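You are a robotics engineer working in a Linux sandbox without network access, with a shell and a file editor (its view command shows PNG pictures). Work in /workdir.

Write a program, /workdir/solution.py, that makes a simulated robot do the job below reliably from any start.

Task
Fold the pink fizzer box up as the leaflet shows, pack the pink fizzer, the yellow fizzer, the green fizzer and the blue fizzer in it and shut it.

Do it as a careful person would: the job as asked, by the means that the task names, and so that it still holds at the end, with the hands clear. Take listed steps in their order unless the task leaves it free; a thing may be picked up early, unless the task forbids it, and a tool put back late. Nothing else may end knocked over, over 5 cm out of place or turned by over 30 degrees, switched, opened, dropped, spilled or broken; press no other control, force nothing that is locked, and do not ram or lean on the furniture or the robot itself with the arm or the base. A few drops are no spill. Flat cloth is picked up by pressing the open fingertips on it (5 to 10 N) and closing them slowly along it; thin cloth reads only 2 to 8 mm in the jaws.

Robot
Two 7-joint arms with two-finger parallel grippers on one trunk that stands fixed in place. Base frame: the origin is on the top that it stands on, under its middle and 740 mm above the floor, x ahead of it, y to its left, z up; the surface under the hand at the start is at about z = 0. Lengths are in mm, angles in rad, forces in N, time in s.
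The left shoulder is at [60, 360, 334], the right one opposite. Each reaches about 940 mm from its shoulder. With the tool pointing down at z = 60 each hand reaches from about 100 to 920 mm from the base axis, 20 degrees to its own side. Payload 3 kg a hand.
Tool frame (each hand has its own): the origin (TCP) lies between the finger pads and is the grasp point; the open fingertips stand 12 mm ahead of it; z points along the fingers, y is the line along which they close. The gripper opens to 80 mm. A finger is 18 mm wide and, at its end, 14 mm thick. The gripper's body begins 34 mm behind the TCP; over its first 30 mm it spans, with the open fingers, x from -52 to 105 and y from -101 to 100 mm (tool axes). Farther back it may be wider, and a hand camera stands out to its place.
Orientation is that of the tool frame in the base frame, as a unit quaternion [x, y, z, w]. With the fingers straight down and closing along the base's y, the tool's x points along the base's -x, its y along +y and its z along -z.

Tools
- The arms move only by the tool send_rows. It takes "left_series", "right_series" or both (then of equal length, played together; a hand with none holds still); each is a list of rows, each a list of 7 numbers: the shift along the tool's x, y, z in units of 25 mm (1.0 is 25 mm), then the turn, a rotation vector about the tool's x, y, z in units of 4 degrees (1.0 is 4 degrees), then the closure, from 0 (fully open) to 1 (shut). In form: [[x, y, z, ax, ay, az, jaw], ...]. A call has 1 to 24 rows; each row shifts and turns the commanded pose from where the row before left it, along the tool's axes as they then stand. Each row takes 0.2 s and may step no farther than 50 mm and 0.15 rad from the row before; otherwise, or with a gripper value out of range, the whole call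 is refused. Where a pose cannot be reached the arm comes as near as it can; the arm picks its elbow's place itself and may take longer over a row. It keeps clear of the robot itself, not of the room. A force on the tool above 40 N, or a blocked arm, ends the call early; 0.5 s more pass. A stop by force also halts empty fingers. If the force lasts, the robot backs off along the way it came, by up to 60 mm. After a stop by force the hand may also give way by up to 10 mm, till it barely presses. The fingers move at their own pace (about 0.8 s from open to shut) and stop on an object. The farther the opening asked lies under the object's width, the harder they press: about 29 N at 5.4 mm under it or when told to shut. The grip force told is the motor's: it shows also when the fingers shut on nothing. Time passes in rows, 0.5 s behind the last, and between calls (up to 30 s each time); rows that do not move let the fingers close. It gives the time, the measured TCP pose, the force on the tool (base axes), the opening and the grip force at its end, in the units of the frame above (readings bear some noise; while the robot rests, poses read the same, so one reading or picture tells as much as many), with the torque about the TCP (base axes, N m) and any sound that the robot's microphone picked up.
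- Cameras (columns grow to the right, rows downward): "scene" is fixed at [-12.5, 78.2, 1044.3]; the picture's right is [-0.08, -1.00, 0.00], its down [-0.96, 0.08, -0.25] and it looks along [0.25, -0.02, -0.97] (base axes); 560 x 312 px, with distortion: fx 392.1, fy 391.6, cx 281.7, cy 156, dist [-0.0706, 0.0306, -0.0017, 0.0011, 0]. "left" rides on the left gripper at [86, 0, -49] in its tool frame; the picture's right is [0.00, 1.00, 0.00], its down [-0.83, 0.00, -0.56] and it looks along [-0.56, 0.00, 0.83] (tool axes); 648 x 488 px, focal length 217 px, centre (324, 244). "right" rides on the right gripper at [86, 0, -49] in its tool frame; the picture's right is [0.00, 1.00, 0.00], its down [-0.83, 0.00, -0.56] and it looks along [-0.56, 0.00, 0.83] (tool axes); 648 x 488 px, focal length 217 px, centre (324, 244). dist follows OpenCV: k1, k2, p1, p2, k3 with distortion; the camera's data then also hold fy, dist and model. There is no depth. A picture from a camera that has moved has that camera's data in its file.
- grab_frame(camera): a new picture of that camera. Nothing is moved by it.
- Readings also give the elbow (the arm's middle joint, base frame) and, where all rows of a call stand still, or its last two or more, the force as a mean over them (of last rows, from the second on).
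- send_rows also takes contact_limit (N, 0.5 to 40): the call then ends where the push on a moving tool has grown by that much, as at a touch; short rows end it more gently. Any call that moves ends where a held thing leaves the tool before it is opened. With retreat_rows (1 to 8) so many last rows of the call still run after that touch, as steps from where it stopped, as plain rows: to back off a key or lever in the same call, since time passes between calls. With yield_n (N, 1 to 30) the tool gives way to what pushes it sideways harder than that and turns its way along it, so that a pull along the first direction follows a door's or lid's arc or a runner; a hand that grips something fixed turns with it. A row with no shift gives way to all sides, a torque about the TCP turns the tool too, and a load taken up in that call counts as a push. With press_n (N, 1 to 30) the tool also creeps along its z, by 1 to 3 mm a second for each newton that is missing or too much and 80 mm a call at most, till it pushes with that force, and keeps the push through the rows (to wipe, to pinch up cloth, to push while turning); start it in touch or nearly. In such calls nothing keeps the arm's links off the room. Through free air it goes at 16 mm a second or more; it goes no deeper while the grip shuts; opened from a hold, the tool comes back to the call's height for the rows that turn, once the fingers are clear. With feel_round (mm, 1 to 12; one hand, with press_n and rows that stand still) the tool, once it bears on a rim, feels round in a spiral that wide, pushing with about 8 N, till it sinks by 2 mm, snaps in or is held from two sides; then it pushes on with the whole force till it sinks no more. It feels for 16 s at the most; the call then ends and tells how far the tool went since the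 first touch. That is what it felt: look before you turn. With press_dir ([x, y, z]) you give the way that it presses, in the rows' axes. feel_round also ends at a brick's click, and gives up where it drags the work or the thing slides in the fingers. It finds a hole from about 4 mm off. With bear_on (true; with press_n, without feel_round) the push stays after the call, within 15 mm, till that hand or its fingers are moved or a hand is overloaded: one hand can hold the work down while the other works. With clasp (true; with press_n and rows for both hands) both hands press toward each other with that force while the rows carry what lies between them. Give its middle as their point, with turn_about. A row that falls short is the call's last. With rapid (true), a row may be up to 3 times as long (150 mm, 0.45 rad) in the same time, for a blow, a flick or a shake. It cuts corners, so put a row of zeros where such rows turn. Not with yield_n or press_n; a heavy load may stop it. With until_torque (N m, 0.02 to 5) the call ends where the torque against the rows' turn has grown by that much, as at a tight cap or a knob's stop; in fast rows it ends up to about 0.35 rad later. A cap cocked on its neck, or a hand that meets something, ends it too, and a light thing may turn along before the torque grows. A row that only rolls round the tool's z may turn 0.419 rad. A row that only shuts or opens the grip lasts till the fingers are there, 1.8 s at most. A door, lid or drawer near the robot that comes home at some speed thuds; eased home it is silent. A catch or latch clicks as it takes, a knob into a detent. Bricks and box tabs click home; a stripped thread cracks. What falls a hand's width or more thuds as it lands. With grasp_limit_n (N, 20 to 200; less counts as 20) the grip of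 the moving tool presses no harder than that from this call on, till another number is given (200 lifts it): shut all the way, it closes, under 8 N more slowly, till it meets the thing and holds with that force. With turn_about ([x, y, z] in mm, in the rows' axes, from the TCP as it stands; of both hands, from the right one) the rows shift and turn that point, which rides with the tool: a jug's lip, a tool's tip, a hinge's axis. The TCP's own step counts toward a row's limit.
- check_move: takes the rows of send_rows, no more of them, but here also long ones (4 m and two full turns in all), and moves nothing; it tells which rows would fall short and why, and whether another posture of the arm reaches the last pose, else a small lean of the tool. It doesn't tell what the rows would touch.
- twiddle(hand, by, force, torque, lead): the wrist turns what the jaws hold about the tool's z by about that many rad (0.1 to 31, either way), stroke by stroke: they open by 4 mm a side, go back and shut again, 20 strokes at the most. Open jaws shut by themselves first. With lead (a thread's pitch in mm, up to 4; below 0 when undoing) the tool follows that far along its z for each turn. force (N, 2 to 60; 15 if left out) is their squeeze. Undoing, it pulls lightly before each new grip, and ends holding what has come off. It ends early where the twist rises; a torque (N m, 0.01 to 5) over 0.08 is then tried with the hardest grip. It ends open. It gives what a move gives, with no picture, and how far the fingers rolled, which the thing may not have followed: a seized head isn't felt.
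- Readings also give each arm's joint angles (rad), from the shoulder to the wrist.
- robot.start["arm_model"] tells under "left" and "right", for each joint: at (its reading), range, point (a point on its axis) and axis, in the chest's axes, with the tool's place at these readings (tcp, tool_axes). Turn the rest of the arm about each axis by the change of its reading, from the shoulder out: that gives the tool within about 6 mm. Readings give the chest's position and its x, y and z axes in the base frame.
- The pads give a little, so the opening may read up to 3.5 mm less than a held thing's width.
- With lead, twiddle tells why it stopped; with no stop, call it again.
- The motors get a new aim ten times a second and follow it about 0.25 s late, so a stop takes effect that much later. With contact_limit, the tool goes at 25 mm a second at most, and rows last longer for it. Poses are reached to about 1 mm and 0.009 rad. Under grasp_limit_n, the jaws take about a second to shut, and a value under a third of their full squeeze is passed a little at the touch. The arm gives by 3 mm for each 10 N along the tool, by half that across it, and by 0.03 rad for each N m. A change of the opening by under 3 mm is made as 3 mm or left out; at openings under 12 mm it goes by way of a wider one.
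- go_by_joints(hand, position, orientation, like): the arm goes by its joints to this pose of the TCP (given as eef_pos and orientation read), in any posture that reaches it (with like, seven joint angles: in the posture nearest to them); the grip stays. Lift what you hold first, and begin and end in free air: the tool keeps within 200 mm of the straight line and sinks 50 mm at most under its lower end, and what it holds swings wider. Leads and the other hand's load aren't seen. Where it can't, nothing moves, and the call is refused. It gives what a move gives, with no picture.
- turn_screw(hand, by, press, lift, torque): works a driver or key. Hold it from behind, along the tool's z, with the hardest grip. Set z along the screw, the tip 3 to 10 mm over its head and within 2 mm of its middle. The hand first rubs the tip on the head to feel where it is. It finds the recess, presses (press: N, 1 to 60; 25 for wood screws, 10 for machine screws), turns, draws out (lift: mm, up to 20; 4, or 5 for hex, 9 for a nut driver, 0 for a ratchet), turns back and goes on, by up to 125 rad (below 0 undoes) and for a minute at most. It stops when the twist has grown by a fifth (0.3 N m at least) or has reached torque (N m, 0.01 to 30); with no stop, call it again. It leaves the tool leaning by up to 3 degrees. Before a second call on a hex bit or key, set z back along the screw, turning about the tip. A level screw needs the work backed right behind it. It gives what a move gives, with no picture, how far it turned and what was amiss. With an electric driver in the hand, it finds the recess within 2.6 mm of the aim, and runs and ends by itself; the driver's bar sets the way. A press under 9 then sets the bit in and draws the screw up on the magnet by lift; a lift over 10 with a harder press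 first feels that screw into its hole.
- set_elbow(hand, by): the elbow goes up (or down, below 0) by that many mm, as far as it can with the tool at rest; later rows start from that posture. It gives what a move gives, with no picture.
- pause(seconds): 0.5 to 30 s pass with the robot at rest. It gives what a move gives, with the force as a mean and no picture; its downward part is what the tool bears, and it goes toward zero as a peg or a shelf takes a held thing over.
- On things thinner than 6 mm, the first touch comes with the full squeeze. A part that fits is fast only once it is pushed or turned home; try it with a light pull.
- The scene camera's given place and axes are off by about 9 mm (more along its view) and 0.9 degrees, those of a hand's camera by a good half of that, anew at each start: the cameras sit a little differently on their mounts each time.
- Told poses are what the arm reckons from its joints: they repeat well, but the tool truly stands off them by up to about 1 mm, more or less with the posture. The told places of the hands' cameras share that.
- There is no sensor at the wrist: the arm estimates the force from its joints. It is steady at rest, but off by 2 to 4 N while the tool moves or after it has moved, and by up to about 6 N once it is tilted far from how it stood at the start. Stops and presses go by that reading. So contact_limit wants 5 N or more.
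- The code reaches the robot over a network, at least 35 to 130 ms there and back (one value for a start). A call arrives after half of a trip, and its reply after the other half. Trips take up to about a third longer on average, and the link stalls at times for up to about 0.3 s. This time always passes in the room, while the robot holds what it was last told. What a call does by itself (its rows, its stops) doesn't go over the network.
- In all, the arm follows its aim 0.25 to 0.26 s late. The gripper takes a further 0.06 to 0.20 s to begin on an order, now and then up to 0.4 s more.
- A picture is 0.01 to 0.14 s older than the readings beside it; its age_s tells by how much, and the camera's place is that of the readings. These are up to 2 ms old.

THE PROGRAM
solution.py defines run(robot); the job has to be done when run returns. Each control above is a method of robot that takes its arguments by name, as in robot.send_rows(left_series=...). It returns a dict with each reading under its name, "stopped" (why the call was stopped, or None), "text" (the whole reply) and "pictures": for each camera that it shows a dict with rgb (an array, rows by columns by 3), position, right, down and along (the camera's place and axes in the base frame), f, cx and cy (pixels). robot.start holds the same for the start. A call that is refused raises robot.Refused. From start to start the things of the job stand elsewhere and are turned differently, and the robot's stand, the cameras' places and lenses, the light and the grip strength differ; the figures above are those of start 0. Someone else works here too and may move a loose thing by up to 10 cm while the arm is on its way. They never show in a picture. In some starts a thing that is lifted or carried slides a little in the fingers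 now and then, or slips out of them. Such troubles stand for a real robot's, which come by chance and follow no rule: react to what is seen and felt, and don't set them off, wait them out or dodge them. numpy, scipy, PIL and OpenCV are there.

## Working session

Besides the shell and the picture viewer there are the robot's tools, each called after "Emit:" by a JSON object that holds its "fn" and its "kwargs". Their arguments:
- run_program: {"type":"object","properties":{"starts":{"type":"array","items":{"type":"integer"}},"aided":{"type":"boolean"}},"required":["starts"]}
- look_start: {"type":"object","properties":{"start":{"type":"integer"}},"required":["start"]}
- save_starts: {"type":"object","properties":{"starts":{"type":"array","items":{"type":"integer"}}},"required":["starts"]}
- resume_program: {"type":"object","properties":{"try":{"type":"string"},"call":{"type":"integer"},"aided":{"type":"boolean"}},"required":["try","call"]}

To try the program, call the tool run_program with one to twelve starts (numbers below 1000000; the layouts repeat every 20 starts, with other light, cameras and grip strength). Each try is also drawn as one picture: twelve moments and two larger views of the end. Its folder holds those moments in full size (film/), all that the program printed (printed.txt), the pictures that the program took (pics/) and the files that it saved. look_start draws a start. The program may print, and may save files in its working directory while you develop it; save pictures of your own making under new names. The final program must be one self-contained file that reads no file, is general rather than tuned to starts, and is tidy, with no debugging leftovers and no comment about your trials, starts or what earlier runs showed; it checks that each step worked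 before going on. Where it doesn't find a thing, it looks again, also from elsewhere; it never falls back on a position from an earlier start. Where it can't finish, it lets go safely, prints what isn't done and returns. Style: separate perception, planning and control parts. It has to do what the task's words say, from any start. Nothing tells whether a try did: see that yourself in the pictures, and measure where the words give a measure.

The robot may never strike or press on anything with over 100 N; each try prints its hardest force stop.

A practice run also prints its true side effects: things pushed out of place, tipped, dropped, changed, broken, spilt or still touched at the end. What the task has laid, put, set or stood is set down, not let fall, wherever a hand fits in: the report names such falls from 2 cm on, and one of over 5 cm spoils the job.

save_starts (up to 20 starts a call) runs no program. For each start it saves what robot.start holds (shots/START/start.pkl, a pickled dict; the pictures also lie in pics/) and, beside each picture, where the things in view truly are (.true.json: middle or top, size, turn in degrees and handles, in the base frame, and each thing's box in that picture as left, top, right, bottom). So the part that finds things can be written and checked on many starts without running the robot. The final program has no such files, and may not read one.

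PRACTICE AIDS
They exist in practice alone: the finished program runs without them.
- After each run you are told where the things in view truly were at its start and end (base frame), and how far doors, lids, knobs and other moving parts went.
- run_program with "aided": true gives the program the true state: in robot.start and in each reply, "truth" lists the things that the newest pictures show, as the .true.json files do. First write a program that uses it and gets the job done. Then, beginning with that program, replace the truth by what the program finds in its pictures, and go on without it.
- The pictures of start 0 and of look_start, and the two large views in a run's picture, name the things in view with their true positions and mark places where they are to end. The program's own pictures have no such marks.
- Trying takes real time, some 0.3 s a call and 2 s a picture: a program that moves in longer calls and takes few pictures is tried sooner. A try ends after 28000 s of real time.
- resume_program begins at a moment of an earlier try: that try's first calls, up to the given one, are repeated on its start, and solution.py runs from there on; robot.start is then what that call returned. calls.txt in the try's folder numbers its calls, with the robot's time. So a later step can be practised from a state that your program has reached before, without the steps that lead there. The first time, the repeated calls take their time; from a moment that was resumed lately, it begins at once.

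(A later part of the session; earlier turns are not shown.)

```bash
cd /workdir && cp -r src src_115 && ls && wc -l src/* && grep -n "DEV" src/*.py | wc -l && cat dev/mk && sh dev/tr | head -80
```

```text
__pycache__
dev
looks.pkl
pics
runs
shots
shots.pkl
solution.py
src
src_108
src_109
src_114
src_115
start0
w
   361 src/10_geometry.py
   449 src/20_perception.py
   384 src/30_planning.py
   174 src/40_control.py
   676 src/50_steps.py
   204 src/60_job.py
  2248 total
41
cat src/[1-6]*.py dev/shim.py dev/f0.py dev/$1.py dev/tail.py > solution.py; python3 -m py_compile solution.py
#### runs/115_start122
#### runs/115_start123
  rocked l[-0.8 -0.9 18.4] w12 F[-6 -3 -2] wt=70 iw=110 box=351,-184,3/179/1
   HALT n=302 left hand: row 1 (row 1: the arm would meet the other arm; short by 9.0 mm and 0.052 rad)
   HALT n=313 left hand: row 1 (row 1: the arm would meet the other arm; short by 10.0 mm and 0.052 rad)
#### runs/115_start125
  rocked l[-0.6 -0.2 18.2] w12 F[-7 -4 -1] wt=71 iw=106 box=346,-208,3/175/1
#### runs/115_start127
  rocked l[-1.1 -0.8 18.2] w12 F[-7 -3 -1] wt=69 iw=111 box=329,-200,3/-179/1
   HALT n=449 right hand: row 2 (row 2: the arm would meet the robot's body; short by 14.0 mm and 0.0 rad)
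   HALT n=450 right hand: row 1 (row 1: joint 4 at its end (1 is at the shoulder); short by 26.0 mm and 0.0 rad)
   HALT n=452 right hand: row 1 (row 1: joint 4 at its end (1 is at the shoulder); short by 29.0 mm and 0.0 rad)
   HALT n=453 right hand: row 1 (row 1: joint 4 at its end (1 is at the shoulder); short by 29.0 mm and 0.0 rad)
   HALT n=455 right hand: row 1 (row 1: joint 4 at its end (1 is at the shoulder); short by 29.0 mm and 0.0 rad)
   HALT n=456 right hand: row 1 (row 1: joint 4 at its end (1 is at the shoulder); short by 29.0 mm and 0.0 rad)
   HALT n=458 right hand: row 1 (row 1: joint 4 at its end (1 is at the shoulder); short by 29.0 mm and 0.0 rad)
#### runs/115_start128
  rocked l[-1.  -1.4 19.4] w13 F[-5 -4 -1] wt=74 iw=98 box=329,-188,2/179/0
  rocked l[-0.2 -1.6 19. ] w12 F[-5 -5  0] wt=67 iw=113 box=329,-188,3/179/1
   HALT n=399 left hand: row 1 (row 1: the arm would meet the other arm; short by 8.0 mm and 0.035 rad)
#### runs/115_start129
#### runs/115_start132
#### runs/115_start133
  rocked l[-1.2 -0.  18.7] w12 F[-8 -6 -4] fw=90 wt=70 iw=110 box=348,-199,3/175/1
   HALT n=315 stopped in row 4 (left hand): the force on the tool passed its limit at 40 N (the readings are from  [ 0 -1 -1] [ 2 
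   HALT n=502 refused: it found no way there; nothing moved
   TROUBLE stopped in row 5 (right hand): the held thing left the tool;
#### runs/115_start134
#### runs/115_start135
  rocked l[-1.6 -0.6 18.8] w13 F[-6 -5 -1] wt=74 iw=98 box=360,-186,2/173/0
  rocked l[-0.9 -0.7 19. ] w12 F[-5 -4 -2] iw=110 box=360,-186,3/173/1
#### runs/115_start136
  rocked l[-0.9 -0.8 18.2] w12 F[-6 -3 -2] fw=90 wt=72 iw=108 Rs=88 box=339,-187,3/173/1
   HALT n=369 left hand: row 1 (row 1: the arm would meet the other arm; short by 10.0 mm and 0.052 rad)
   HALT n=380 left hand: row 1 (row 1: the arm would meet the other arm; short by 9.0 mm and 0.035 rad)
   TROUBLE the fingers did not get down beside the pink fizzer
#### runs/115_start138
   HALT n=98 stopped in row 13 (left hand): the arm was blocked (hand on something outside); the commanded pose i
   HALT n=101 stopped in row 2 (left hand): the arm was blocked (hand on something outside); the commanded pose is
   HALT n=109 stopped in row 10 (left hand): the arm was blocked (hand on something outside); the commanded pose i
   HALT n=110 stopped in row 3 (left hand): the arm was blocked (hand on something outside); the commanded pose is
   HALT n=111 stopped in row 3 (left hand): the arm was blocked (hand on something outside); the commanded pose is
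   HALT n=113 stopped in row 4 (left hand): the arm was blocked (hand on something outside); the commanded pose is
   HALT n=114 stopped in row 1 (left hand): the arm was blocked (hand on something outside); the commanded pose is
   TROUBLE the pad slid over the left side
   HALT n=127 left hand: row 1 (row 1: the arm would meet the other arm; short by 12.0 mm and 0.0 rad)
   HALT n=130 refused: it found no way there; nothing moved
  rocked l[-0.7 -0.6 18.3] w12 F[-6 -3  0] wt=70 iw=110 box=351,-192,3/173/1
   HALT n=587 refused: it found no way there; nothing moved
```

```bash
cd /workdir && grep -n "DEV" src/*.py; ls runs 2>/dev/null | tail -15
```

```text
src/20_perception.py:412:        log('   stayed', box.place - self.box.place, '%.2f' % agreement(views, box))  # DEV
src/20_perception.py:428:        if score < 0.95 and colour in self.unsure: log('   sight', colour, top, '%.2f' % score)  # DEV
src/30_planning.py:366:            log('   slide',way,stride,'to',places[best],'in',len(trails[best]),'tested',len(cramped),len(barred),'level',spare,floor.margin)  # DEV
src/40_control.py:102:        log('   resync', hand, pose.p - aim.p, force, '%.1f' % np.degrees(np.linalg.norm(spin_between(pose, aim))))  # DEV
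src/50_steps.py:99:        st('  pinched', picker, holder)  # DEV
src/50_steps.py:101:        st('  pulled', picker, holder)  # DEV
src/50_steps.py:150:        st('  shoved', hand)  # DEV
src/50_steps.py:189:        st('  dragged', hand)  # DEV
src/50_steps.py:281:        st('  fold', worker, stop, pt=(0, 20, 12))  # DEV
src/50_steps.py:298:            st('  push %.0f %.1f' % (reach, level), hand, pt=pad)  # DEV
src/50_steps.py:304:                st('  up', hand, pt=pad)  # DEV
src/50_steps.py:308:            st('  prised')  # DEV
src/50_steps.py:360:        st('  ear', worker, holder)  # DEV
src/50_steps.py:401:        log('  lifted', *[TRUTH.get('pink fizzer box ' + n, {}).get('centre') for n in ('inner wall', 'lid flap')])  # DEV
src/50_steps.py:411:        st('  raised', worker, holder)  # DEV
src/50_steps.py:471:        st('  tipped', worker, holder)  # DEV
src/50_steps.py:488:        st('  pressed', worker)  # DEV
src/50_steps.py:495:                st('  tucked', hand)  # DEV
src/50_steps.py:499:                st('  rocked', hand)  # DEV
src/50_steps.py:504:        st('  rubbed', hand)  # DEV
src/50_steps.py:563:            st('  over', hand)  # DEV
src/50_steps.py:566:            st('  set', hand)  # DEV
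src/50_steps.py:595:        st('  down', hand)  # DEV
src/50_steps.py:597:        st('  gripped', hand)  # DEV
src/50_steps.py:654:        st('  held', guide)  # DEV
src/50_steps.py:656:        closer.drive.picture(closer.name)  # DEV
src/50_steps.py:657:        st('  over', closer, guide)  # DEV
src/50_steps.py:660:        st('  cupped', closer, guide)  # DEV
src/50_steps.py:663:        st('  flap', closer, guide)  # DEV
src/50_steps.py:665:        st('  flap', closer, guide)  # DEV
src/50_steps.py:667:        st('  flap', closer, guide)  # DEV
src/50_steps.py:669:        st('  in', closer, guide)  # DEV
src/50_steps.py:673:            st('  gape%d' % gape, closer, guide)  # DEV
src/50_steps.py:676:        st('  free', closer, guide)  # DEV
src/60_job.py:34:                log('   way out', hand, shift, '%.0f' % gap)  # DEV
src/60_job.py:98:                seen(box, sureness)  # DEV
src/60_job.py:114:        log('==', step.title, step.way[-1] if hasattr(step, 'way') else '', *[c.hand[0] + mn(c.manner) for c in cast])  # DEV
src/60_job.py:120:            jq(self)  # DEV
src/60_job.py:133:            log('   TROUBLE', str(trouble)[:60])  # DEV
src/60_job.py:193:        resume(job, stages)  # DEV
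src/60_job.py:204:        log('GIVE UP', trouble)  # DEV
114_start117
114_start118
114_start119
115_start122
115_start123
115_start125
115_start127
115_start128
115_start129
115_start132
115_start133
115_start134
115_start135
115_start136
115_start138
```

```bash
cd /workdir && cat src/10_geometry.py
```

```text
"""Fold the pink fizzer box, pack the four fizzers in it and shut it.

Lengths are in mm, forces in N and angles in degrees; only joint angles are in rad.
The parts of this file: geometry, perception, planning, control, the steps and the job.
"""
import itertools
import re
from collections import Counter
from contextlib import suppress
from dataclasses import dataclass, field, replace
from functools import partial

import cv2
import numpy as np
from scipy import ndimage
from scipy.optimize import least_squares
from scipy.spatial import cKDTree
from scipy.spatial.transform import Rotation

# ======================================================================================
# Geometry: poses, the robot's arms and the box's blank
# ======================================================================================

HANDS = ("left", "right")
OTHER = {"left": "right", "right": "left"}
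OWN_SIDE = {"left": 1, "right": -1}
UP = np.array([0.0, 0.0, 1.0])
TIP = 12.0          # how far the fingertips stand ahead of the TCP
FINGER = 14.0       # a fingertip's thickness
WIDE = 80.0         # the gripper's full opening


def cosd(angle):
    return np.cos(np.radians(angle))


def sind(angle):
    return np.sin(np.radians(angle))


def wrap(angle):
    return (angle + 180) % 360 - 180


def heading(azimuth):
    return np.array([cosd(azimuth), sind(azimuth), 0.0])


def turn(axis, angle):
    return cv2.Rodrigues(np.radians(angle) * np.asarray(axis, float))[0]


class Pose:
    """A frame. As an aim for a hand it may also name the gripper's opening."""

    def __init__(self, p=(0, 0, 0), R=np.eye(3), width=None):
        self.p, self.R, self.width = np.array(p, float), R, width

    def __matmul__(self, other):
        return Pose(self.apply(other.p), self.R @ other.R, other.width)

    def apply(self, points):
        return np.asarray(points, float) @ self.R.T + self.p

    def inverse(self):
        return Pose(-self.R.T @ self.p, self.R.T)

    def moved(self, x=0.0, y=0.0, z=0.0):
        return Pose(self.p + (x, y, z), self.R, self.width)

    def raised_to(self, z):
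        return self.moved(z=max(0.0, z - self.p[2]))

    def opened(self, width):
        return Pose(self.p, self.R, width)

    def toward(self, goal, part):
        return Pose(self.p + part * (goal.p - self.p),
                    Rotation.from_rotvec(part * spin_between(self, goal)).as_matrix() @ self.R,
                    self.width if goal.width is None else goal.width)


def spin_between(start, goal):
    """The rotation vector, in rad, that turns one pose's axes into another's."""
    return Rotation.from_matrix(goal.R @ start.R.T).as_rotvec()


def on_table(x, y, yaw):
    return Pose((x, y, 0), turn(UP, yaw))


def apart(places, *others):
    """How far places (x, y, yaw) of the box are from the nearest of some others; a degree counts as 3 mm."""
    shift = np.asarray(places, float)[..., None, :] - others
    return np.hypot(np.hypot(shift[..., 0], shift[..., 1]), 3 * wrap(shift[..., 2])).min(-1)


def tool_at(point, camera=0.0, pitch=0.0, roll=0.0, width=None, touch=(0, 0, TIP)):
    """The pose that puts the tool's point `touch` at `point`, fingers down.

    The camera stands toward the azimuth `camera`; the hand leans toward its camera by
    `pitch` and toward the tool's +y by `roll`.
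    """
    R = (turn(UP, camera - 180) @ turn((0, 1, 0), -pitch) @ turn((1, 0, 0), -roll)
         @ np.diag([-1.0, 1.0, -1.0]))
    return Pose(np.asarray(point, float) - R @ touch, R, width)


def _beads(link, start, end, radius, count):
    return [(link, centre, radius) for centre in np.linspace(start, end, count)]


class Arm:
    """Kinematics of one arm, and its shape as a string of spheres."""

    UPPER, FORE, ELBOW, WRIST, REACH = 316.0, 384.0, 82.5, 88.0, 207.0
    OFFSETS = np.array([(0, 0, 0), (0, 0, 0), (0, 0, UPPER), (ELBOW, 0, 0),
                        (-ELBOW, 0, FORE), (0, 0, 0), (-WRIST, 0, REACH)])
    LINKS = (_beads(0, (0, -72, 0), (0, 72, 0), 74, 3)
             + _beads(2, (0, 0, -245), (0, 0, -80), 60, 4)
             + _beads(3, (0, -55, 0), (0, 55, 0), 60, 3)
             + _beads(4, (0, 0, -300), (0, 0, -220), 60, 3)
             + _beads(4, (0, 40, -180), (0, 40, -180), 48, 1)
             + _beads(4, (0, 75, -130), (0, 85, -60), 34, 3)
             + _beads(4, (0, 50, 0), (0, 80, 0), 52, 2)
             + _beads(5, (0, 0, 0), (-40, 0, 0), 50, 2)
             + _beads(5, (-88, 0, -36), (-88, 0, 64), 46, 4))
    HAND = (_beads(6, (0, -62, -122), (0, -62, -122), 34, 1)
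            + _beads(6, (0, -72, -60), (0, 72, -60), 31, 7)
            + _beads(6, (0, -78, -80), (0, 78, -80), 26, 7)
            + _beads(6, (-38, 0, -52), (-38, 0, -72), 22, 2)
            + _beads(6, (93, 0, -60), (93, 0, -60), 22, 1)
            + _beads(6, (45, 0, -82), (70, 0, -72), 10, 3)
            + _beads(6, (0, -47, -10), (0, 47, -10), 14, 2))
    RADII = np.array([radius for _, _, radius in LINKS + HAND])

    def __init__(self, hand, start):
        model = start["arm_model"][hand]
        self.shoulder = np.add(start["chest position"], model["point"][0])
        self.limits = np.array(model["range"], float)
        self.mirror = -OWN_SIDE[hand]
        self.signs = np.array([self.mirror, 1] * 3 + [self.mirror], float)
        self.beads = [np.reshape([centre for i, centre, _ in self.LINKS + self.HAND if i == link], (-1, 3))
                      * (1, self.mirror, 1) for link in range(7)]

    def margin(self, postures):
        """How far each posture stays from the nearest joint limit."""
        return np.minimum(postures - self.limits[:, 0], self.limits[:, 1] - postures).min(-1)

    @staticmethod
    def slack(postures):
        """How much further the elbow may bend before the robot swings it round."""
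        return 2.8 - postures[..., 3]

    @staticmethod
    def reserve(postures):
        """How much further the elbow may straighten."""
        return postures[..., 3] - 0.75

    def frames(self, postures):
        """The origin and the axes of each link; the last origin is the TCP."""
        q = np.asarray(postures, float) * self.signs
        cos, sin = np.cos(q)[..., None], np.sin(q)[..., None]
        origin, R, frames = self.shoulder, np.zeros((*q.shape[:-1], 3, 3)) + np.eye(3), []
        for i, offset in enumerate(self.OFFSETS):
            origin, c, s = origin + R @ offset, cos[..., i, :], sin[..., i, :]
            x, y, z = np.moveaxis(R, -1, 0)
            R = np.stack((c * x - s * z, y, s * x + c * z) if i % 2 else
                         (c * x + s * y, c * y - s * x, z), -1)
            frames.append((origin, R))
        return frames

    def spheres(self, postures):
        """The centres of the arm's spheres for each posture."""
        return np.concatenate([origin[..., None, :] + beads @ np.swapaxes(R, -1, -2)
                               for beads, (origin, R) in zip(self.beads, self.frames(postures))], -2)

    def follow(self, postures, shift, spin=np.zeros(3)):
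        """The postures after the tool has shifted and turned, with the least joint motion."""
        count = 2 + int(max(np.abs(shift).max() / 50, np.abs(spin).max() / 0.25))
        frames = self.frames(postures)
        start, start_R = frames[-1]
        for part in np.r_[1:count + 1, count] / count:
            origins = np.stack([origin for origin, _ in frames], -2)
            axes = np.stack([R[..., 2 - i % 2] for i, (_, R) in enumerate(frames)], -2)
            tcp, R = frames[-1]
            jacobian = np.concatenate([np.cross(axes, tcp[:, None] - origins) / 1000, axes], -1)
            goal_R = Rotation.from_rotvec(part * spin).as_matrix() @ start_R
            error = np.c_[(start + part * shift - tcp) / 1000, np.cross(R, goal_R, axis=1).sum(2) / 2]
            weights = np.linalg.solve(np.swapaxes(jacobian, 1, 2) @ jacobian + 1e-4 * np.eye(6),
                                      error[..., None])
            postures = postures + (jacobian @ weights)[..., 0] * self.signs
            frames = self.frames(postures)
        return postures

    def postures(self, pose, samples=120):
        """All postures that reach a pose, sampled along the last joint's range."""
        q7 = np.linspace(*self.limits[6], samples) * self.signs[6]
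        tool = pose.R[:, 2]
        aside = np.outer(np.cos(q7), pose.R[:, 0]) - np.outer(np.sin(q7), pose.R[:, 1])
        axis6 = np.cross(tool, aside)
        wrist = pose.p - self.REACH * tool + self.WRIST * aside - self.shoulder
        span = np.linalg.norm(wrist, axis=1)
        ray = wrist / span[:, None]
        upper, fore = np.hypot(self.ELBOW, (self.UPPER, self.FORE))
        kinks = np.arctan2(self.ELBOW, (self.UPPER, self.FORE))

        def between(a, b, axis):
            return np.arctan2((np.cross(a, b) * axis).sum(1), (a * b).sum(1))

        found = []
        with np.errstate(invalid="ignore"):
            q4 = kinks.sum() + np.arccos((span**2 - upper**2 - fore**2) / (2 * upper * fore))
            bend = q4 - np.arctan2(self.ELBOW + fore * np.sin(q4 - kinks[1]),
                                   self.UPPER + fore * np.cos(q4 - kinks[1]))
            along, across = ray @ tool, -(ray * aside).sum(1)
            for wrist_sign, shoulder_sign in itertools.product((1, -1), repeat=2):
                q6 = np.arctan2(across, along) + wrist_sign * np.arccos(
                    np.cos(bend) / np.hypot(along, across))
                q6 = (q6 + 1.5) % (2 * np.pi) - 1.5
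                axis5 = np.outer(np.cos(q6), tool) - np.sin(q6)[:, None] * aside
                axis4 = np.cross(ray, axis5) / np.sin(bend)[:, None]
                axis3 = (np.cos(q4)[:, None] * axis5
                         - np.sin(q4)[:, None] * np.cross(axis4, axis5))
                q2 = shoulder_sign * np.arccos(axis3[:, 2])
                q1 = np.arctan2(shoulder_sign * axis3[:, 1], shoulder_sign * axis3[:, 0])
                axis2 = np.c_[-np.sin(q1), np.cos(q1), 0 * q1]
                found.append(np.c_[q1, q2, between(axis2, axis4, axis3), q4,
                                   between(axis4, axis6, axis5), q6, q7] * self.signs)
            found = np.vstack(found)
            return found[self.margin(found) > 0]


def ring(centre, radius, step=20):
    return np.array([centre + radius * heading(azimuth) for azimuth in range(0, 360, step)])


# Surface points of the camera mast (its foot, its bar and its pole) and of the arms' columns.
TRUNK = np.vstack([ring((0, 0, z), 46) for z in (0, 20, 40)]
                  + [list(itertools.product(range(-120, 81, 10), (-23, 0, 23), (88, 105)))]
                  + [ring((15 - 0.2 * z, 0, z), 20) for z in range(105, 700, 20)]
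                  + [ring((x, 360 * side, z), radius) for side in (1, -1) for x, z, radius in
                     [(36, 0, 94)] + [(60, z, 72 if z < 90 else 93) for z in range(0, 220, 30)]])

CARD = 3.0          # the card's thickness
HEIGHT = 46.0       # the folded box's height
COLOURS = ("pink", "yellow", "green", "blue")
FIZZER_RADIUS, FIZZER_HEIGHT = 22.0, 17.0
LEAFLET = 420.0, 193.0, 265.0


@dataclass(frozen=True)
class Panel:
    """A panel of the flat blank: x runs across it, y from the base toward the lid."""

    parent: str
    crease: tuple       # a point of the crease that joins it to its parent
    azimuth: float      # the way in which it reaches out from that crease
    outline: np.ndarray

    @property
    def frame(self):
        """On the table under the crease, with x along the flat panel."""
        return on_table(*self.crease, self.azimuth)

    @property
    def length(self):
        return ((self.outline - self.crease) @ heading(self.azimuth)[:2]).max()


def _blank():
    def across(half):
        return np.array(half + [(-x, y) for x, y in half[::-1]], float)

    panels = {
        "base": Panel("", (0, 0), 0, across([(81.5, -74), (81.5, 74)])),
        "front wall": Panel("base", (0, -74), -90, across([(82, -117), (82, -74)])),
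        "wall top": Panel("front wall", (0, -117), -90, across([(79, -124), (79, -117)])),
        "inner wall": Panel("wall top", (0, -124), -90, across([(78, -167), (78, -124)])),
        "back wall": Panel("base", (0, 74), 90, across([(82, 74), (82, 117)])),
        "lid": Panel("back wall", (0, 117), 90, across([(77, 117), (77, 255)])),
        "lid flap": Panel("lid", (0, 255), 90, across([(73.5, 255), (61, 291)])),
    }
    for word, sign in (("right", 1), ("left", -1)):
        side, outward = f"{word} side", 90 - 90 * sign
        for name, parent, crease, azimuth, outline in (
            ("side", "base", (81.5, 0), outward,
             [(81.5, -71), (125, -71), (125, 71), (81.5, 71)]),
            ("front ear", side, (103, -70.7), -90,
             [(84, -128), (114, -128), (123, -109), (123, -70.7), (84, -70.7)]),
            ("back ear", side, (103, 70.7), 90,
             [(84, 70.7), (123, 70.7), (123, 102), (114, 121), (84, 121)]),
            ("lid wing", "lid", (77, 198), outward,
             [(77, 120), (96, 133), (112.5, 160), (112.5, 237), (77, 250)]),
        ):
            panels[f"{word} {name}"] = Panel(parent, (sign * crease[0], crease[1]), azimuth,
                                             (np.array(outline, float) * (sign, 1))[::sign])
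    return panels


BLANK = _blank()
BLANK_MIDDLE = np.array([0.0, 54.0, 0.0])
CREASES = tuple(name for name, panel in BLANK.items() if panel.parent)


@dataclass(frozen=True)
class Box:
    """Where the box's base lies, and how far each crease is folded."""

    x: float
    y: float
    yaw: float
    folds: dict = field(default_factory=lambda: dict.fromkeys(CREASES, 0.0))

    @property
    def frame(self):
        return on_table(self.x, self.y, self.yaw)

    @property
    def place(self):
        return np.array([self.x, self.y, self.yaw])

    @property
    def curl(self):
        """How far the strip beyond the front wall is bent on the whole."""
        return self.folds["wall top"] + 0.86 * self.folds["inner wall"]

    def placed(self, place):
        return Box(*place, self.folds)

    def slid(self, shift):
        """The box after a shift (x, y, yaw) in its own frame."""
        return self.placed((*self.frame.apply((*shift[:2], 0))[:2], self.yaw + shift[2]))

    def folded(self, folds):
        return replace(self, folds={**self.folds, **folds})

    def holds(self, point):
        return bool((abs(self.frame.inverse().apply(point)[:2]) < BLANK["base"].outline.max(0)).all())

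    def placements(self):
        """For each panel, the map from the flat blank to the base frame."""
        placed = {"base": self.frame}
        for name in CREASES:
            panel = BLANK[name]
            pivot = np.array([*panel.crease, CARD / 2])
            R = turn(heading(panel.azimuth - 90), self.folds[name])
            placed[name] = placed[panel.parent] @ Pose(pivot - R @ pivot, R)
        return placed

    def edge_points(self, spacing):
        """Points all along the panels' edges, in the base frame."""
        points = []
        for name, placement in self.placements().items():
            corners = np.pad(BLANK[name].outline, ((0, 0), (0, 1)), constant_values=CARD / 2)
            for a, b in zip(corners, np.roll(corners, -1, 0)):
                count = int(np.linalg.norm(b - a) / spacing) + 1
                points.append(placement.apply(np.linspace(a, b, count, endpoint=False)))
        return np.vstack(points)
```

```bash
cd /workdir && cat src/20_perception.py
```

```text
# ======================================================================================
# Perception: the box, the fizzers and what stands around them, from the hands' cameras
# ======================================================================================

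PINK = np.float32([0.58, -1.0, 0.42])       # weighs a tint so that both grey and wood give zero
WARM = np.float32([1.0, 0.0, -1.0])


def blurred(image, sigma):
    return cv2.GaussianBlur(image.astype(np.float32), (0, 0), sigma)


def disc(radius):
    return cv2.getStructuringElement(cv2.MORPH_ELLIPSE, (2 * radius + 1,) * 2)


def mount_from(error):
    """A camera's true frame within its told one, from a shift and a rotation vector."""
    return Pose(error[:3], turn(error[3:], 1.0))


class View:
    """A picture, sorted into the table's wood, the box's card and other things."""

    def __init__(self, hand, picture, mount):
        self.hand, self.focus, self.centre = hand, picture["f"], np.array([picture["cx"], picture["cy"]])
        self.told = Pose(picture["position"], np.transpose([picture[axis] for axis in ("right", "down", "along")]))
        self.camera = self.told @ mount
        self.rgb = blurred(picture["rgb"], 0.6)
        tint = self.rgb / (self.rgb.mean(2, keepdims=True) + 6)
        pink, warm = blurred(tint @ PINK, 1.2), blurred(tint @ WARM, 1.2)
        wood = (abs(pink) < 0.1) & (warm > 0.27)
        card = (pink >= 0.1) & (pink < 0.75) & (warm > 0.05)
        self.other = cv2.dilate(cv2.erode(np.uint8(~wood & ~card), disc(3)), disc(6))
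        cast, warmth = np.median(np.r_[pink[wood], 0]), np.median(np.r_[warm[wood], 0.5])
        self.wood = np.float32((abs(pink - cast) < 0.075) & (warm > 0.7 * warmth))
        self.pink, self.warm = np.float32(tint @ PINK - cast), warm
        # A tint bleeds into dark pixels. Measured against the nearby card's light instead, it keeps its edges.
        light, weight = self.rgb.mean(2) + 6, self.pink.clip(0.04, 0.3) ** 3
        self.card = self.pink * light * blurred(weight, 1.5) / blurred(light * weight, 1.5)

    def project(self, points):
        local = self.camera.inverse().apply(points)
        return local[..., :2] / np.maximum(local[..., 2:], 5) * self.focus + self.centre

    def sample(self, image, grid, outside=0.0):
        """What an image of this view holds at a grid of points."""
        return cv2.remap(image, self.project(grid).astype(np.float32), None, cv2.INTER_LINEAR,
                         borderValue=(outside,) * 3)


def _faces():
    """Each face of each panel: the panel's index, six corners, the normal, and its shade when upright."""
    faces = []
    for index, panel in enumerate(BLANK.values()):
        low, high = (np.pad(panel.outline, ((0, 0), (0, 1)), constant_values=z) for z in (0, CARD))
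        hinges = [panel] + [other for other in BLANK.values() if BLANK.get(other.parent) is panel]
        sides = [(low, -UP, 105), (high, UP, 125)]
        for i in range(len(low)):
            normal = np.cross(low[i] - low[i - 1], UP)
            creased = any(abs(hinge.frame.inverse().apply(low[[i - 1, i]])[:, 0]).max() < 1 for hinge in hinges)
            sides.append((np.array([low[i - 1], low[i], high[i], high[i - 1]]),
                          normal / np.linalg.norm(normal), 100 if creased else 25))
        faces += [(index, np.pad(corners, ((0, 6 - len(corners)), (0, 0)), "edge"), normal, pink)
                  for corners, normal, pink in sides]
    return [np.array(column) for column in zip(*faces)]


class Patch:
    """The part of a view around the box, to be compared with drawings of the box."""

    PANELS, CORNERS, NORMALS, SHADES = _faces()

    def __init__(self, view, boxes, grain):
        """`grain` is the size in mm that a pixel should at least have on the box."""
        points = np.vstack([shape.edge_points(60) for box in boxes for shape in (box, Box(*box.place))])
        pixels, size = view.project(points), view.pink.shape[::-1]
        self.low = (pixels.min(0) - 30).clip(0, np.subtract(size, 40)).astype(int)
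        high = (pixels.max(0) + 30).clip(self.low + 40, size).astype(int)
        zoom = min(1, np.linalg.norm(points - view.camera.p, axis=1).min() / view.focus / grain)
        self.view, self.size = view, np.rint((high - self.low) * zoom).astype(int)
        self.zoom = self.size / (high - self.low)
        pink, other = (cv2.resize(np.float32(image[self.low[1]:high[1], self.low[0]:high[0]]), self.size,
                                  interpolation=cv2.INTER_AREA) for image in (view.card, view.other))
        self.known = other < 0.5
        level = np.median(np.r_[pink[self.known & (pink > 0.14)], 0.25])
        self.pink = blurred((pink / level).clip(-0.3, 1.5), 0.6)

    @classmethod
    def faces(cls, box):
        """The corners, normals and shades of the box's faces, the lowest first."""
        placements = box.placements().values()
        R = np.array([placement.R for placement in placements])[cls.PANELS]
        corners = (cls.CORNERS @ np.swapaxes(R, 1, 2)
                   + np.array([placement.p for placement in placements])[cls.PANELS, None])
        normals = (R @ cls.NORMALS[..., None])[..., 0]
        shades = cls.SHADES - (cls.SHADES - 100).clip(0) * normals[:, 2] ** 2
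        order = np.argsort(corners[..., 2].max(1))
        return corners[order], normals[order], shades[order]

    def drawing(self, faces):
        corners, normals, shades = faces
        facing = ((self.view.camera.p - corners[:, 0]) * normals).sum(1) > 0
        pixels = (self.view.project(corners[facing]) - self.low + 0.5) * 3 * self.zoom - 0.5
        canvas = np.zeros(3 * self.size[::-1], np.uint8)
        for polygon, shade in zip(np.rint(16 * pixels).astype(np.int32), shades[facing]):
            cv2.fillConvexPoly(canvas, polygon, shade, shift=4)
        return blurred(cv2.blur(canvas, (3, 3))[1::3, 1::3], 1.0) / 100

    def misfit(self, faces):
        """Edges count in full, whole areas less: their shade depends on the light."""
        difference = (self.drawing(faces) - self.pink) * self.known
        return (difference - 0.65 * cv2.blur(difference, (11, 11)))[self.known]


def misfit(patches, box):
    faces = Patch.faces(box)
    return np.concatenate([patch.misfit(faces) for patch in patches])


def descend(residuals, values, steps, rounds):
    """Gauss-Newton descent with differences over these steps."""
    errors = residuals(values)
    for sign in (-1) ** np.arange(rounds):
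        slopes = np.array([sign * (residuals(values + sign * step) - errors) for step in np.diag(steps)])
        move = -steps * np.linalg.solve(slopes @ slopes.T + 0.01 * np.eye(len(steps)), slopes @ errors)
        trials = [(values + part * move, residuals(values + part * move)) for part in (0.5, 1, 2, 4)]
        values, errors = min([(values, errors)] + trials, key=lambda trial: trial[1] @ trial[1])
    return values


def calibrate(views, box):
    """The blank's place and the cameras' mounts that best explain views from several sides."""
    spread, points, sights = np.array([3.0] * 3 + [0.35] * 3), box.edge_points(20), []
    for view in views:
        def unlike(error):
            view.camera = view.told @ mount_from(error)
            return np.r_[misfit([patch], box), np.float32(0.1 * error / spread)]

        error = 0 * spread
        for grain in (5, 1.5):
            patch = Patch(view, [box], grain)
            error = descend(unlike, error, 0.3 * grain * spread * (1, 1, 2, 1, 1, 2), 5)
        unlike(error)
        seen = points[view.sample(view.other, points[None], 1)[0] == 0]
        sights.append((view, box.frame.inverse().apply(seen), view.project(seen)))

    def mounts(values):
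        return dict(zip(HANDS, map(mount_from, values[3:].reshape(2, 6) * spread)))

    def offsets(values):
        for view in views:
            view.camera = view.told @ mounts(values)[view.hand]
        return np.concatenate([values[3:]] + [(view.project(on_table(*values[:3]).apply(seen)) - pixels).ravel()
                                              for view, seen, pixels in sights])

    values = least_squares(offsets, np.r_[box.place, np.zeros(12)]).x
    offsets(values)
    return box.placed(values[:3]), mounts(values)


class Ground:
    """Maps of the table seen from above, with x along their first axis."""

    LOW, HIGH = np.array([-100, -750]), np.array([900, 850])

    def __init__(self, cell):
        self.cell = cell
        self.grid = np.dstack(np.meshgrid(*map(np.arange, self.LOW, self.HIGH, (cell, cell)), 0.0, indexing="ij"))

    def wood(self, views, height=0.0):
        """Where some view sees the bare table through a cell at this height."""
        return np.max([view.sample(view.wood, self.grid + height * UP) for view in views], 0)

    def match(self, layers, yaws, bias=0.0):
        """The place at which a pattern scores best, and that score.

        Each layer is a map and the pattern's points that are to lie on its high values.
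        """
        rows, columns = self.grid.shape[:2]
        reach, best = 320 // self.cell, (-np.inf, None)
        layers = [(np.pad(np.float32(image), reach), np.array(points)) for image, points in layers]
        for yaw in yaws:
            score = sum(image[i:i + rows, j:j + columns] for image, points in layers for i, j in
                        np.rint(points[:, :2] @ turn(UP, -yaw)[:2, :2] / self.cell).astype(int) + reach)
            score = score / sum(len(points) for _, points in layers) + bias
            if score.max() > best[0]:
                best = score.max(), (*self.grid.reshape(-1, 3)[score.argmax(), :2], yaw)
        return best[::-1]


def search_box(views, box, yaws):
    """The box at the place where its panels lie on pink, with wood all around."""
    ground, points = Ground(8), []
    for name, placement in box.placed((0, 0, 0)).placements().items():
        corners = np.pad(BLANK[name].outline, ((0, 0), (0, 1)))
        rim = np.vstack([corners, (corners + np.roll(corners, 1, 0)) / 2])
        points.append(placement.apply(0.8 * rim + 0.2 * corners.mean(0)))
    points, edges = np.vstack(points), box.placed((0, 0, 0)).edge_points(10)
    around = ring(points.mean(0), 300, 8)
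    nearest = edges[cKDTree(edges[:, :2]).query(around[:, :2])[1]]
    around = nearest + 20 * (around - nearest) / np.linalg.norm((around - nearest)[:, :2], axis=1)[:, None]
    levels, layers = np.rint(points[:, 2] / 14) * 14, [(2 * ground.wood(views) - 1, around)]
    votes = [np.dstack([(view.pink / 0.08).clip(0, 2) - 1, np.ones_like(view.pink)]) * (view.other == 0)[..., None]
             for view in views]
    for level in np.unique(levels):
        total = sum(view.sample(np.float32(vote), ground.grid + level * UP) for view, vote in zip(views, votes))
        layers.append(((total[..., 0] + 0.02) / (total[..., 1] + 0.1), points[levels == level]))
    return box.placed(ground.match(layers, yaws)[0])


class Fit:
    """Fits the box's place and folds to some views. What they don't show stays as in a guess."""

    STEPS = np.array([0.6, 0.6, 0.25] + [{"back wall": 0.3, "lid": 0.3, "front wall": 0.6}.get(name, 1.2)
                                         for name in CREASES])

    def __init__(self, patches, guess):
        self.patches, self.guess = patches, np.r_[guess.place, [guess.folds[name] for name in CREASES]]
        self.values = self.guess
        self.trust = [1.0 if "ear" in name and guess.folds[BLANK[name].parent] < 45 else 0.25 for name in CREASES]

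    @staticmethod
    def box_of(values):
        return Box(*values[:3], dict(zip(CREASES, values[3:])))

    @property
    def box(self):
        return self.box_of(self.values)

    def residuals(self, values):
        change = (values - self.guess)[3:]
        doubt = self.trust * change / (1 + (change / 12) ** 2) ** 0.4
        return np.r_[misfit(self.patches, self.box_of(values)), np.float32(doubt),
                     np.float32(np.minimum(values[3:], 0))]

    def cost(self, values):
        return np.square(self.residuals(values)).sum()

    def settle(self, grain):
        folds = self.values[3:]
        self.values = np.r_[descend(lambda place: self.residuals(np.r_[place, folds]), self.values[:3],
                                    grain * self.STEPS[:3], 4), folds]

    def refine(self, grain, rounds):
        self.values = descend(self.residuals, self.values, grain * self.STEPS, rounds)

    def sweep(self):
        """Tries each crease over its whole range, with the next panel following or not."""
        for i, name in enumerate(CREASES, 3):
            alone = np.eye(len(self.values))[i]
            onward = [0] * 3 + [BLANK[other].parent == name and BLANK[other].azimuth == BLANK[name].azimuth
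                                for other in CREASES]
            self.values = min([self.values] + [self.values + (angle - self.values[i]) * way
                                               for way in np.unique([alone, alone - onward], axis=0)
                                               for angle in range(0, 113, 8)], key=self.cost)


def settled(views, guesses):
    """Rough fits of the guesses' places, the best first."""
    patches = [Patch(view, guesses, 3.5) for view in views]
    fits = [Fit(patches, guess) for guess in guesses]
    for fit in fits:
        fit.settle(6)
    return sorted(fits, key=lambda fit: fit.cost(fit.values))


def fit_box(views, guesses):
    """The box that matches the views best, starting from the most promising guesses."""
    fits, fine = settled(views, guesses), [Patch(view, guesses, 1.2) for view in views]
    rivals = [fit for fit in fits if abs(fit.values - fits[0].values).max() > 10
              and fit.cost(fit.values) < 2 * fits[0].cost(fits[0].values)]
    fits = fits[:1] + rivals[:2]
    for fit in fits:
        for _ in range(2):
            fit.refine(3.5, 3)
            fit.sweep()
        fit.patches = fine
        fit.refine(1.5, 4)
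    best = min(fits, key=lambda fit: fit.cost(fit.values))
    changed = abs(best.values - best.guess) > np.r_[0, 0, 0, 2 * Fit.STEPS[3:]]
    return Fit.box_of(np.where(changed, best.values, best.guess))


def agreement(views, box):
    """The share of the box's outline along which the views show pink inside and none outside."""
    confirmed = []
    for view in views:
        patch = Patch(view, [box], 2.0)
        inside = np.uint8(patch.drawing(Patch.faces(box)) > 0.5)
        outline = cv2.morphologyEx(cv2.morphologyEx(inside, cv2.MORPH_CLOSE, disc(3)), cv2.MORPH_GRADIENT, disc(1))
        edge = (cv2.dilate(patch.pink, disc(3)) > 0.55) & (cv2.erode(patch.pink, disc(3)) < 0.45)
        confirmed += list(edge[(outline > 0) & patch.known])
    return sum(confirmed) / (len(confirmed) + 20)


TINTS = {"pink": (0.24, 0.28), "yellow": (-0.14, 0.48), "green": (-0.22, -0.05), "blue": (-0.03, -0.4)}


def find_fizzer(views, colour, grid, weights):
    """The point of a grid where a round top of this colour stands out most, and by how much.

    A view counts only where it looks down steeply; elsewhere the top can't be told from the side.
    """
    scores = []
    for view in views:
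        steep = np.linalg.norm(grid - view.camera.p, axis=2) < 1.6 * (view.camera.p - grid)[..., 2]
        unlike = ((view.pink - TINTS[colour][0]) / 0.11) ** 2 + ((view.warm - TINTS[colour][1]) / 0.27) ** 2
        likeness, light = (view.sample(np.float32(image), grid, np.nan)
                           for image in (1 / (1 + unlike**2), view.rgb.mean(2) + 6))
        top, cell = np.log(light * (0.2 + likeness)), grid[1, 0, 0] - grid[0, 0, 0]

        def around(image, radius):
            return np.array([np.roll(image, shift, (0, 1))
                             for shift in np.rint(ring(0, radius / cell)[:, :2]).astype(int)])

        rim = np.nan_to_num(around(top, FIZZER_RADIUS - 3) - around(top, FIZZER_RADIUS + 2))
        filled = np.nan_to_num(around(likeness, 13)).mean(0)
        score = np.tanh(rim / 0.15).mean(0) * (filled / 0.7).clip(0, 1) + 0.1 * rim.clip(-1, 1).mean(0)
        scores.append(score * steep)
    score = blurred(np.max(scores, 0), 0.7) * weights
    return grid.reshape(-1, 3)[score.argmax()], score.max()


def find_tray(views, near):
    """Points of the tray's rim, or none."""
    ground = Ground(4)
    edge = np.array([point for a in np.linspace(-1, 1, 29) for b in (-1, 1) for point in ((a, b, 0), (b, a, 0))])
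    wood, straight = ground.wood(views, 9), edge[12:-12:3]
    place, score = ground.match([(1 - wood, 76 * straight), (wood, 85 * straight)], range(0, 90, 3),
                                -1.0 * (np.linalg.norm(ground.grid - near, axis=2) > 160))
    return on_table(*place).apply(78 * edge + 11 * UP) if score > 0.8 else None


def find_leaflet(views):
    """Surface points of the leaflet, which stands like a tent beyond the box."""
    length, depth, height = LEAFLET
    ground = Ground(5)
    wood = ground.wood(views)
    paper = np.max([view.sample(view.rgb.mean(2) / view.rgb.mean() * view.other, ground.grid + 30 * UP)
                    for view in views], 0).clip(0, 1.2)

    def outline(outward):
        return ([(-outward, y) for y in np.linspace(10 - length / 2, length / 2 - 10, 12)]
                + [(x, side * (length / 2 + outward)) for x in range(10, 100, 20) for side in (1, -1)])

    place, score = ground.match([(wood, outline(6)), (1 - wood, outline(-6)), (paper, outline(-11)[:12])],
                                range(-60, 61, 2))
    points = [(x * depth, y * length, height * (1 - abs(2 * x - 1)))
              for x in np.linspace(0, 1, 41) for y in np.linspace(-0.51, 0.51, 30)]
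    return on_table(*place).apply(points) if score > 0.8 else None


def find_clutter(views, things, blank):
    """Surface points of the wall behind the table, and of what lies beside the known things or on the blank."""
    ground = Ground(6)
    wood = cv2.morphologyEx(np.uint8(ground.wood(views) > 0.5), cv2.MORPH_OPEN, disc(2))
    labels = ndimage.label(wood)[0]
    wood = np.uint8(labels == 1 + np.bincount(labels.ravel())[1:].argmax())
    table = cv2.erode(cv2.fillConvexPoly(0 * wood, cv2.convexHull(cv2.findNonZero(wood)), 1), disc(3))
    things, blank = (ndimage.binary_fill_holes(cKDTree(points[:, :2]).query(ground.grid[..., :2])[0] < 19)
                     for points in (things, blank))
    covered = np.min([view.sample(view.other, ground.grid, 1) for view in views], 0) > 0
    taken = np.uint8(table & (1 - wood) & ~things & (covered | ~blank) & (ground.grid[..., 0] > 170))
    depth = ndimage.distance_transform_edt(cv2.morphologyEx(taken, cv2.MORPH_OPEN, disc(2))) * ground.cell
    heaps = (ground.grid + np.minimum(10 + depth, 60)[..., None] * UP)[depth > 0]
    far = np.percentile((ground.grid[..., 0] * wood).max(0)[wood.any(0)], 75)
    return np.vstack([heaps, list(itertools.product([far], range(-700, 800, 25), range(0, 600, 25)))])


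class Eyes:
    """What is known of the things on the table."""

    def __init__(self):
        self.mounts = dict.fromkeys(HANDS, Pose())
        self.box = self.tray_rim = self.fixed = None
        self.fizzers = {}
        self.unsure = set(COLOURS)      # the fizzers that have to be seen again

    @property
    def obstacles(self):
        tray = np.linspace(self.tray_rim, self.tray_rim.mean(0), 5, endpoint=False)
        return np.vstack([self.fixed, *tray]
                         + [ring(centre, FIZZER_RADIUS) for colour, centre in self.fizzers.items()
                            if not self.box.holds(centre)])

    def view(self, hand, picture):
        return View(hand, picture, self.mounts[hand])

    def survey(self, views):
        """Finds the flat blank, the cameras' mounts and all else. Tells whether that worked."""
        guesses = [search_box(views, Box(0, 0, 0), range(yaw, yaw + 180, 4)) for yaw in (90, 270)]
        box = settled(views, guesses)[0].box
        if agreement(views, box) < 0.4:
            return False
        self.box, self.mounts = calibrate(views, box)
        self.fixed = find_leaflet(views)
        if self.fixed is None or agreement(views, self.box) < 0.8 or not self.find_fizzers(views):
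            return False
        self.fixed = np.vstack([self.fixed, find_clutter(views, self.obstacles, self.box.edge_points(6))])
        return True

    def find_box(self, views, expected):
        """The box, which may be as expected, as it was or elsewhere, and how sure that is."""
        guesses = [expected, self.box]
        guesses += [search_box(views, box, box.yaw + np.arange(-72, 73, 4)) for box in guesses]
        box = fit_box(views, guesses)
        return box, agreement(views, box)

    def box_has_stayed(self, views):
        box = settled(views, [self.box])[0].box
        log('   stayed', box.place - self.box.place, '%.2f' % agreement(views, box))  # DEV
        return apart(box.place, self.box.place) < 7 and agreement(views, box) > 0.6

    def sight(self, views, colour):
        """Notes a fizzer's centre if the views show it, on this side of the leaflet and the clutter.

        Less evidence will do near the place where it is thought to lie, most of all off the pink card.
        """
        grid = Ground(2).grid[80:380, 150:750] + (CARD + FIZZER_HEIGHT) * UP
        room = cKDTree(self.fixed[:, :2]).query(grid[..., :2], distance_upper_bound=15)[0] > 15
        weights = 1.0 * np.logical_and.accumulate(room)
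        if colour in self.fizzers:
            centre = self.fizzers[colour]
            weights[np.linalg.norm(grid - centre, axis=2) < 18] = (
                1.17 if colour == "pink" and self.box.holds(centre) else 1.35)
        top, score = find_fizzer(views, colour, grid, weights)
        if score < 0.95 and colour in self.unsure: log('   sight', colour, top, '%.2f' % score)  # DEV
        if score > 0.92:
            self.fizzers[colour] = top - FIZZER_HEIGHT / 2 * UP
            self.unsure.discard(colour)

    def find_fizzers(self, views):
        """Notes the fizzers and the tray where the views show them. Tells whether all are known."""
        for colour in COLOURS:
            self.sight(views, colour)
        waiting = [centre for centre in self.fizzers.values() if not self.box.holds(centre)]
        rim = find_tray(views, np.median(waiting, 0)) if waiting else None
        self.tray_rim = self.tray_rim if rim is None else rim
        return not self.unsure and self.tray_rim is not None

    def move_box(self, box):
        """Takes the box to be there now, with all that was in it."""
        for colour, centre in self.fizzers.items():
            if self.box.holds(centre):
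                self.fizzers[colour] = (box.frame @ self.box.frame.inverse()).apply(centre)
        self.box = box
```

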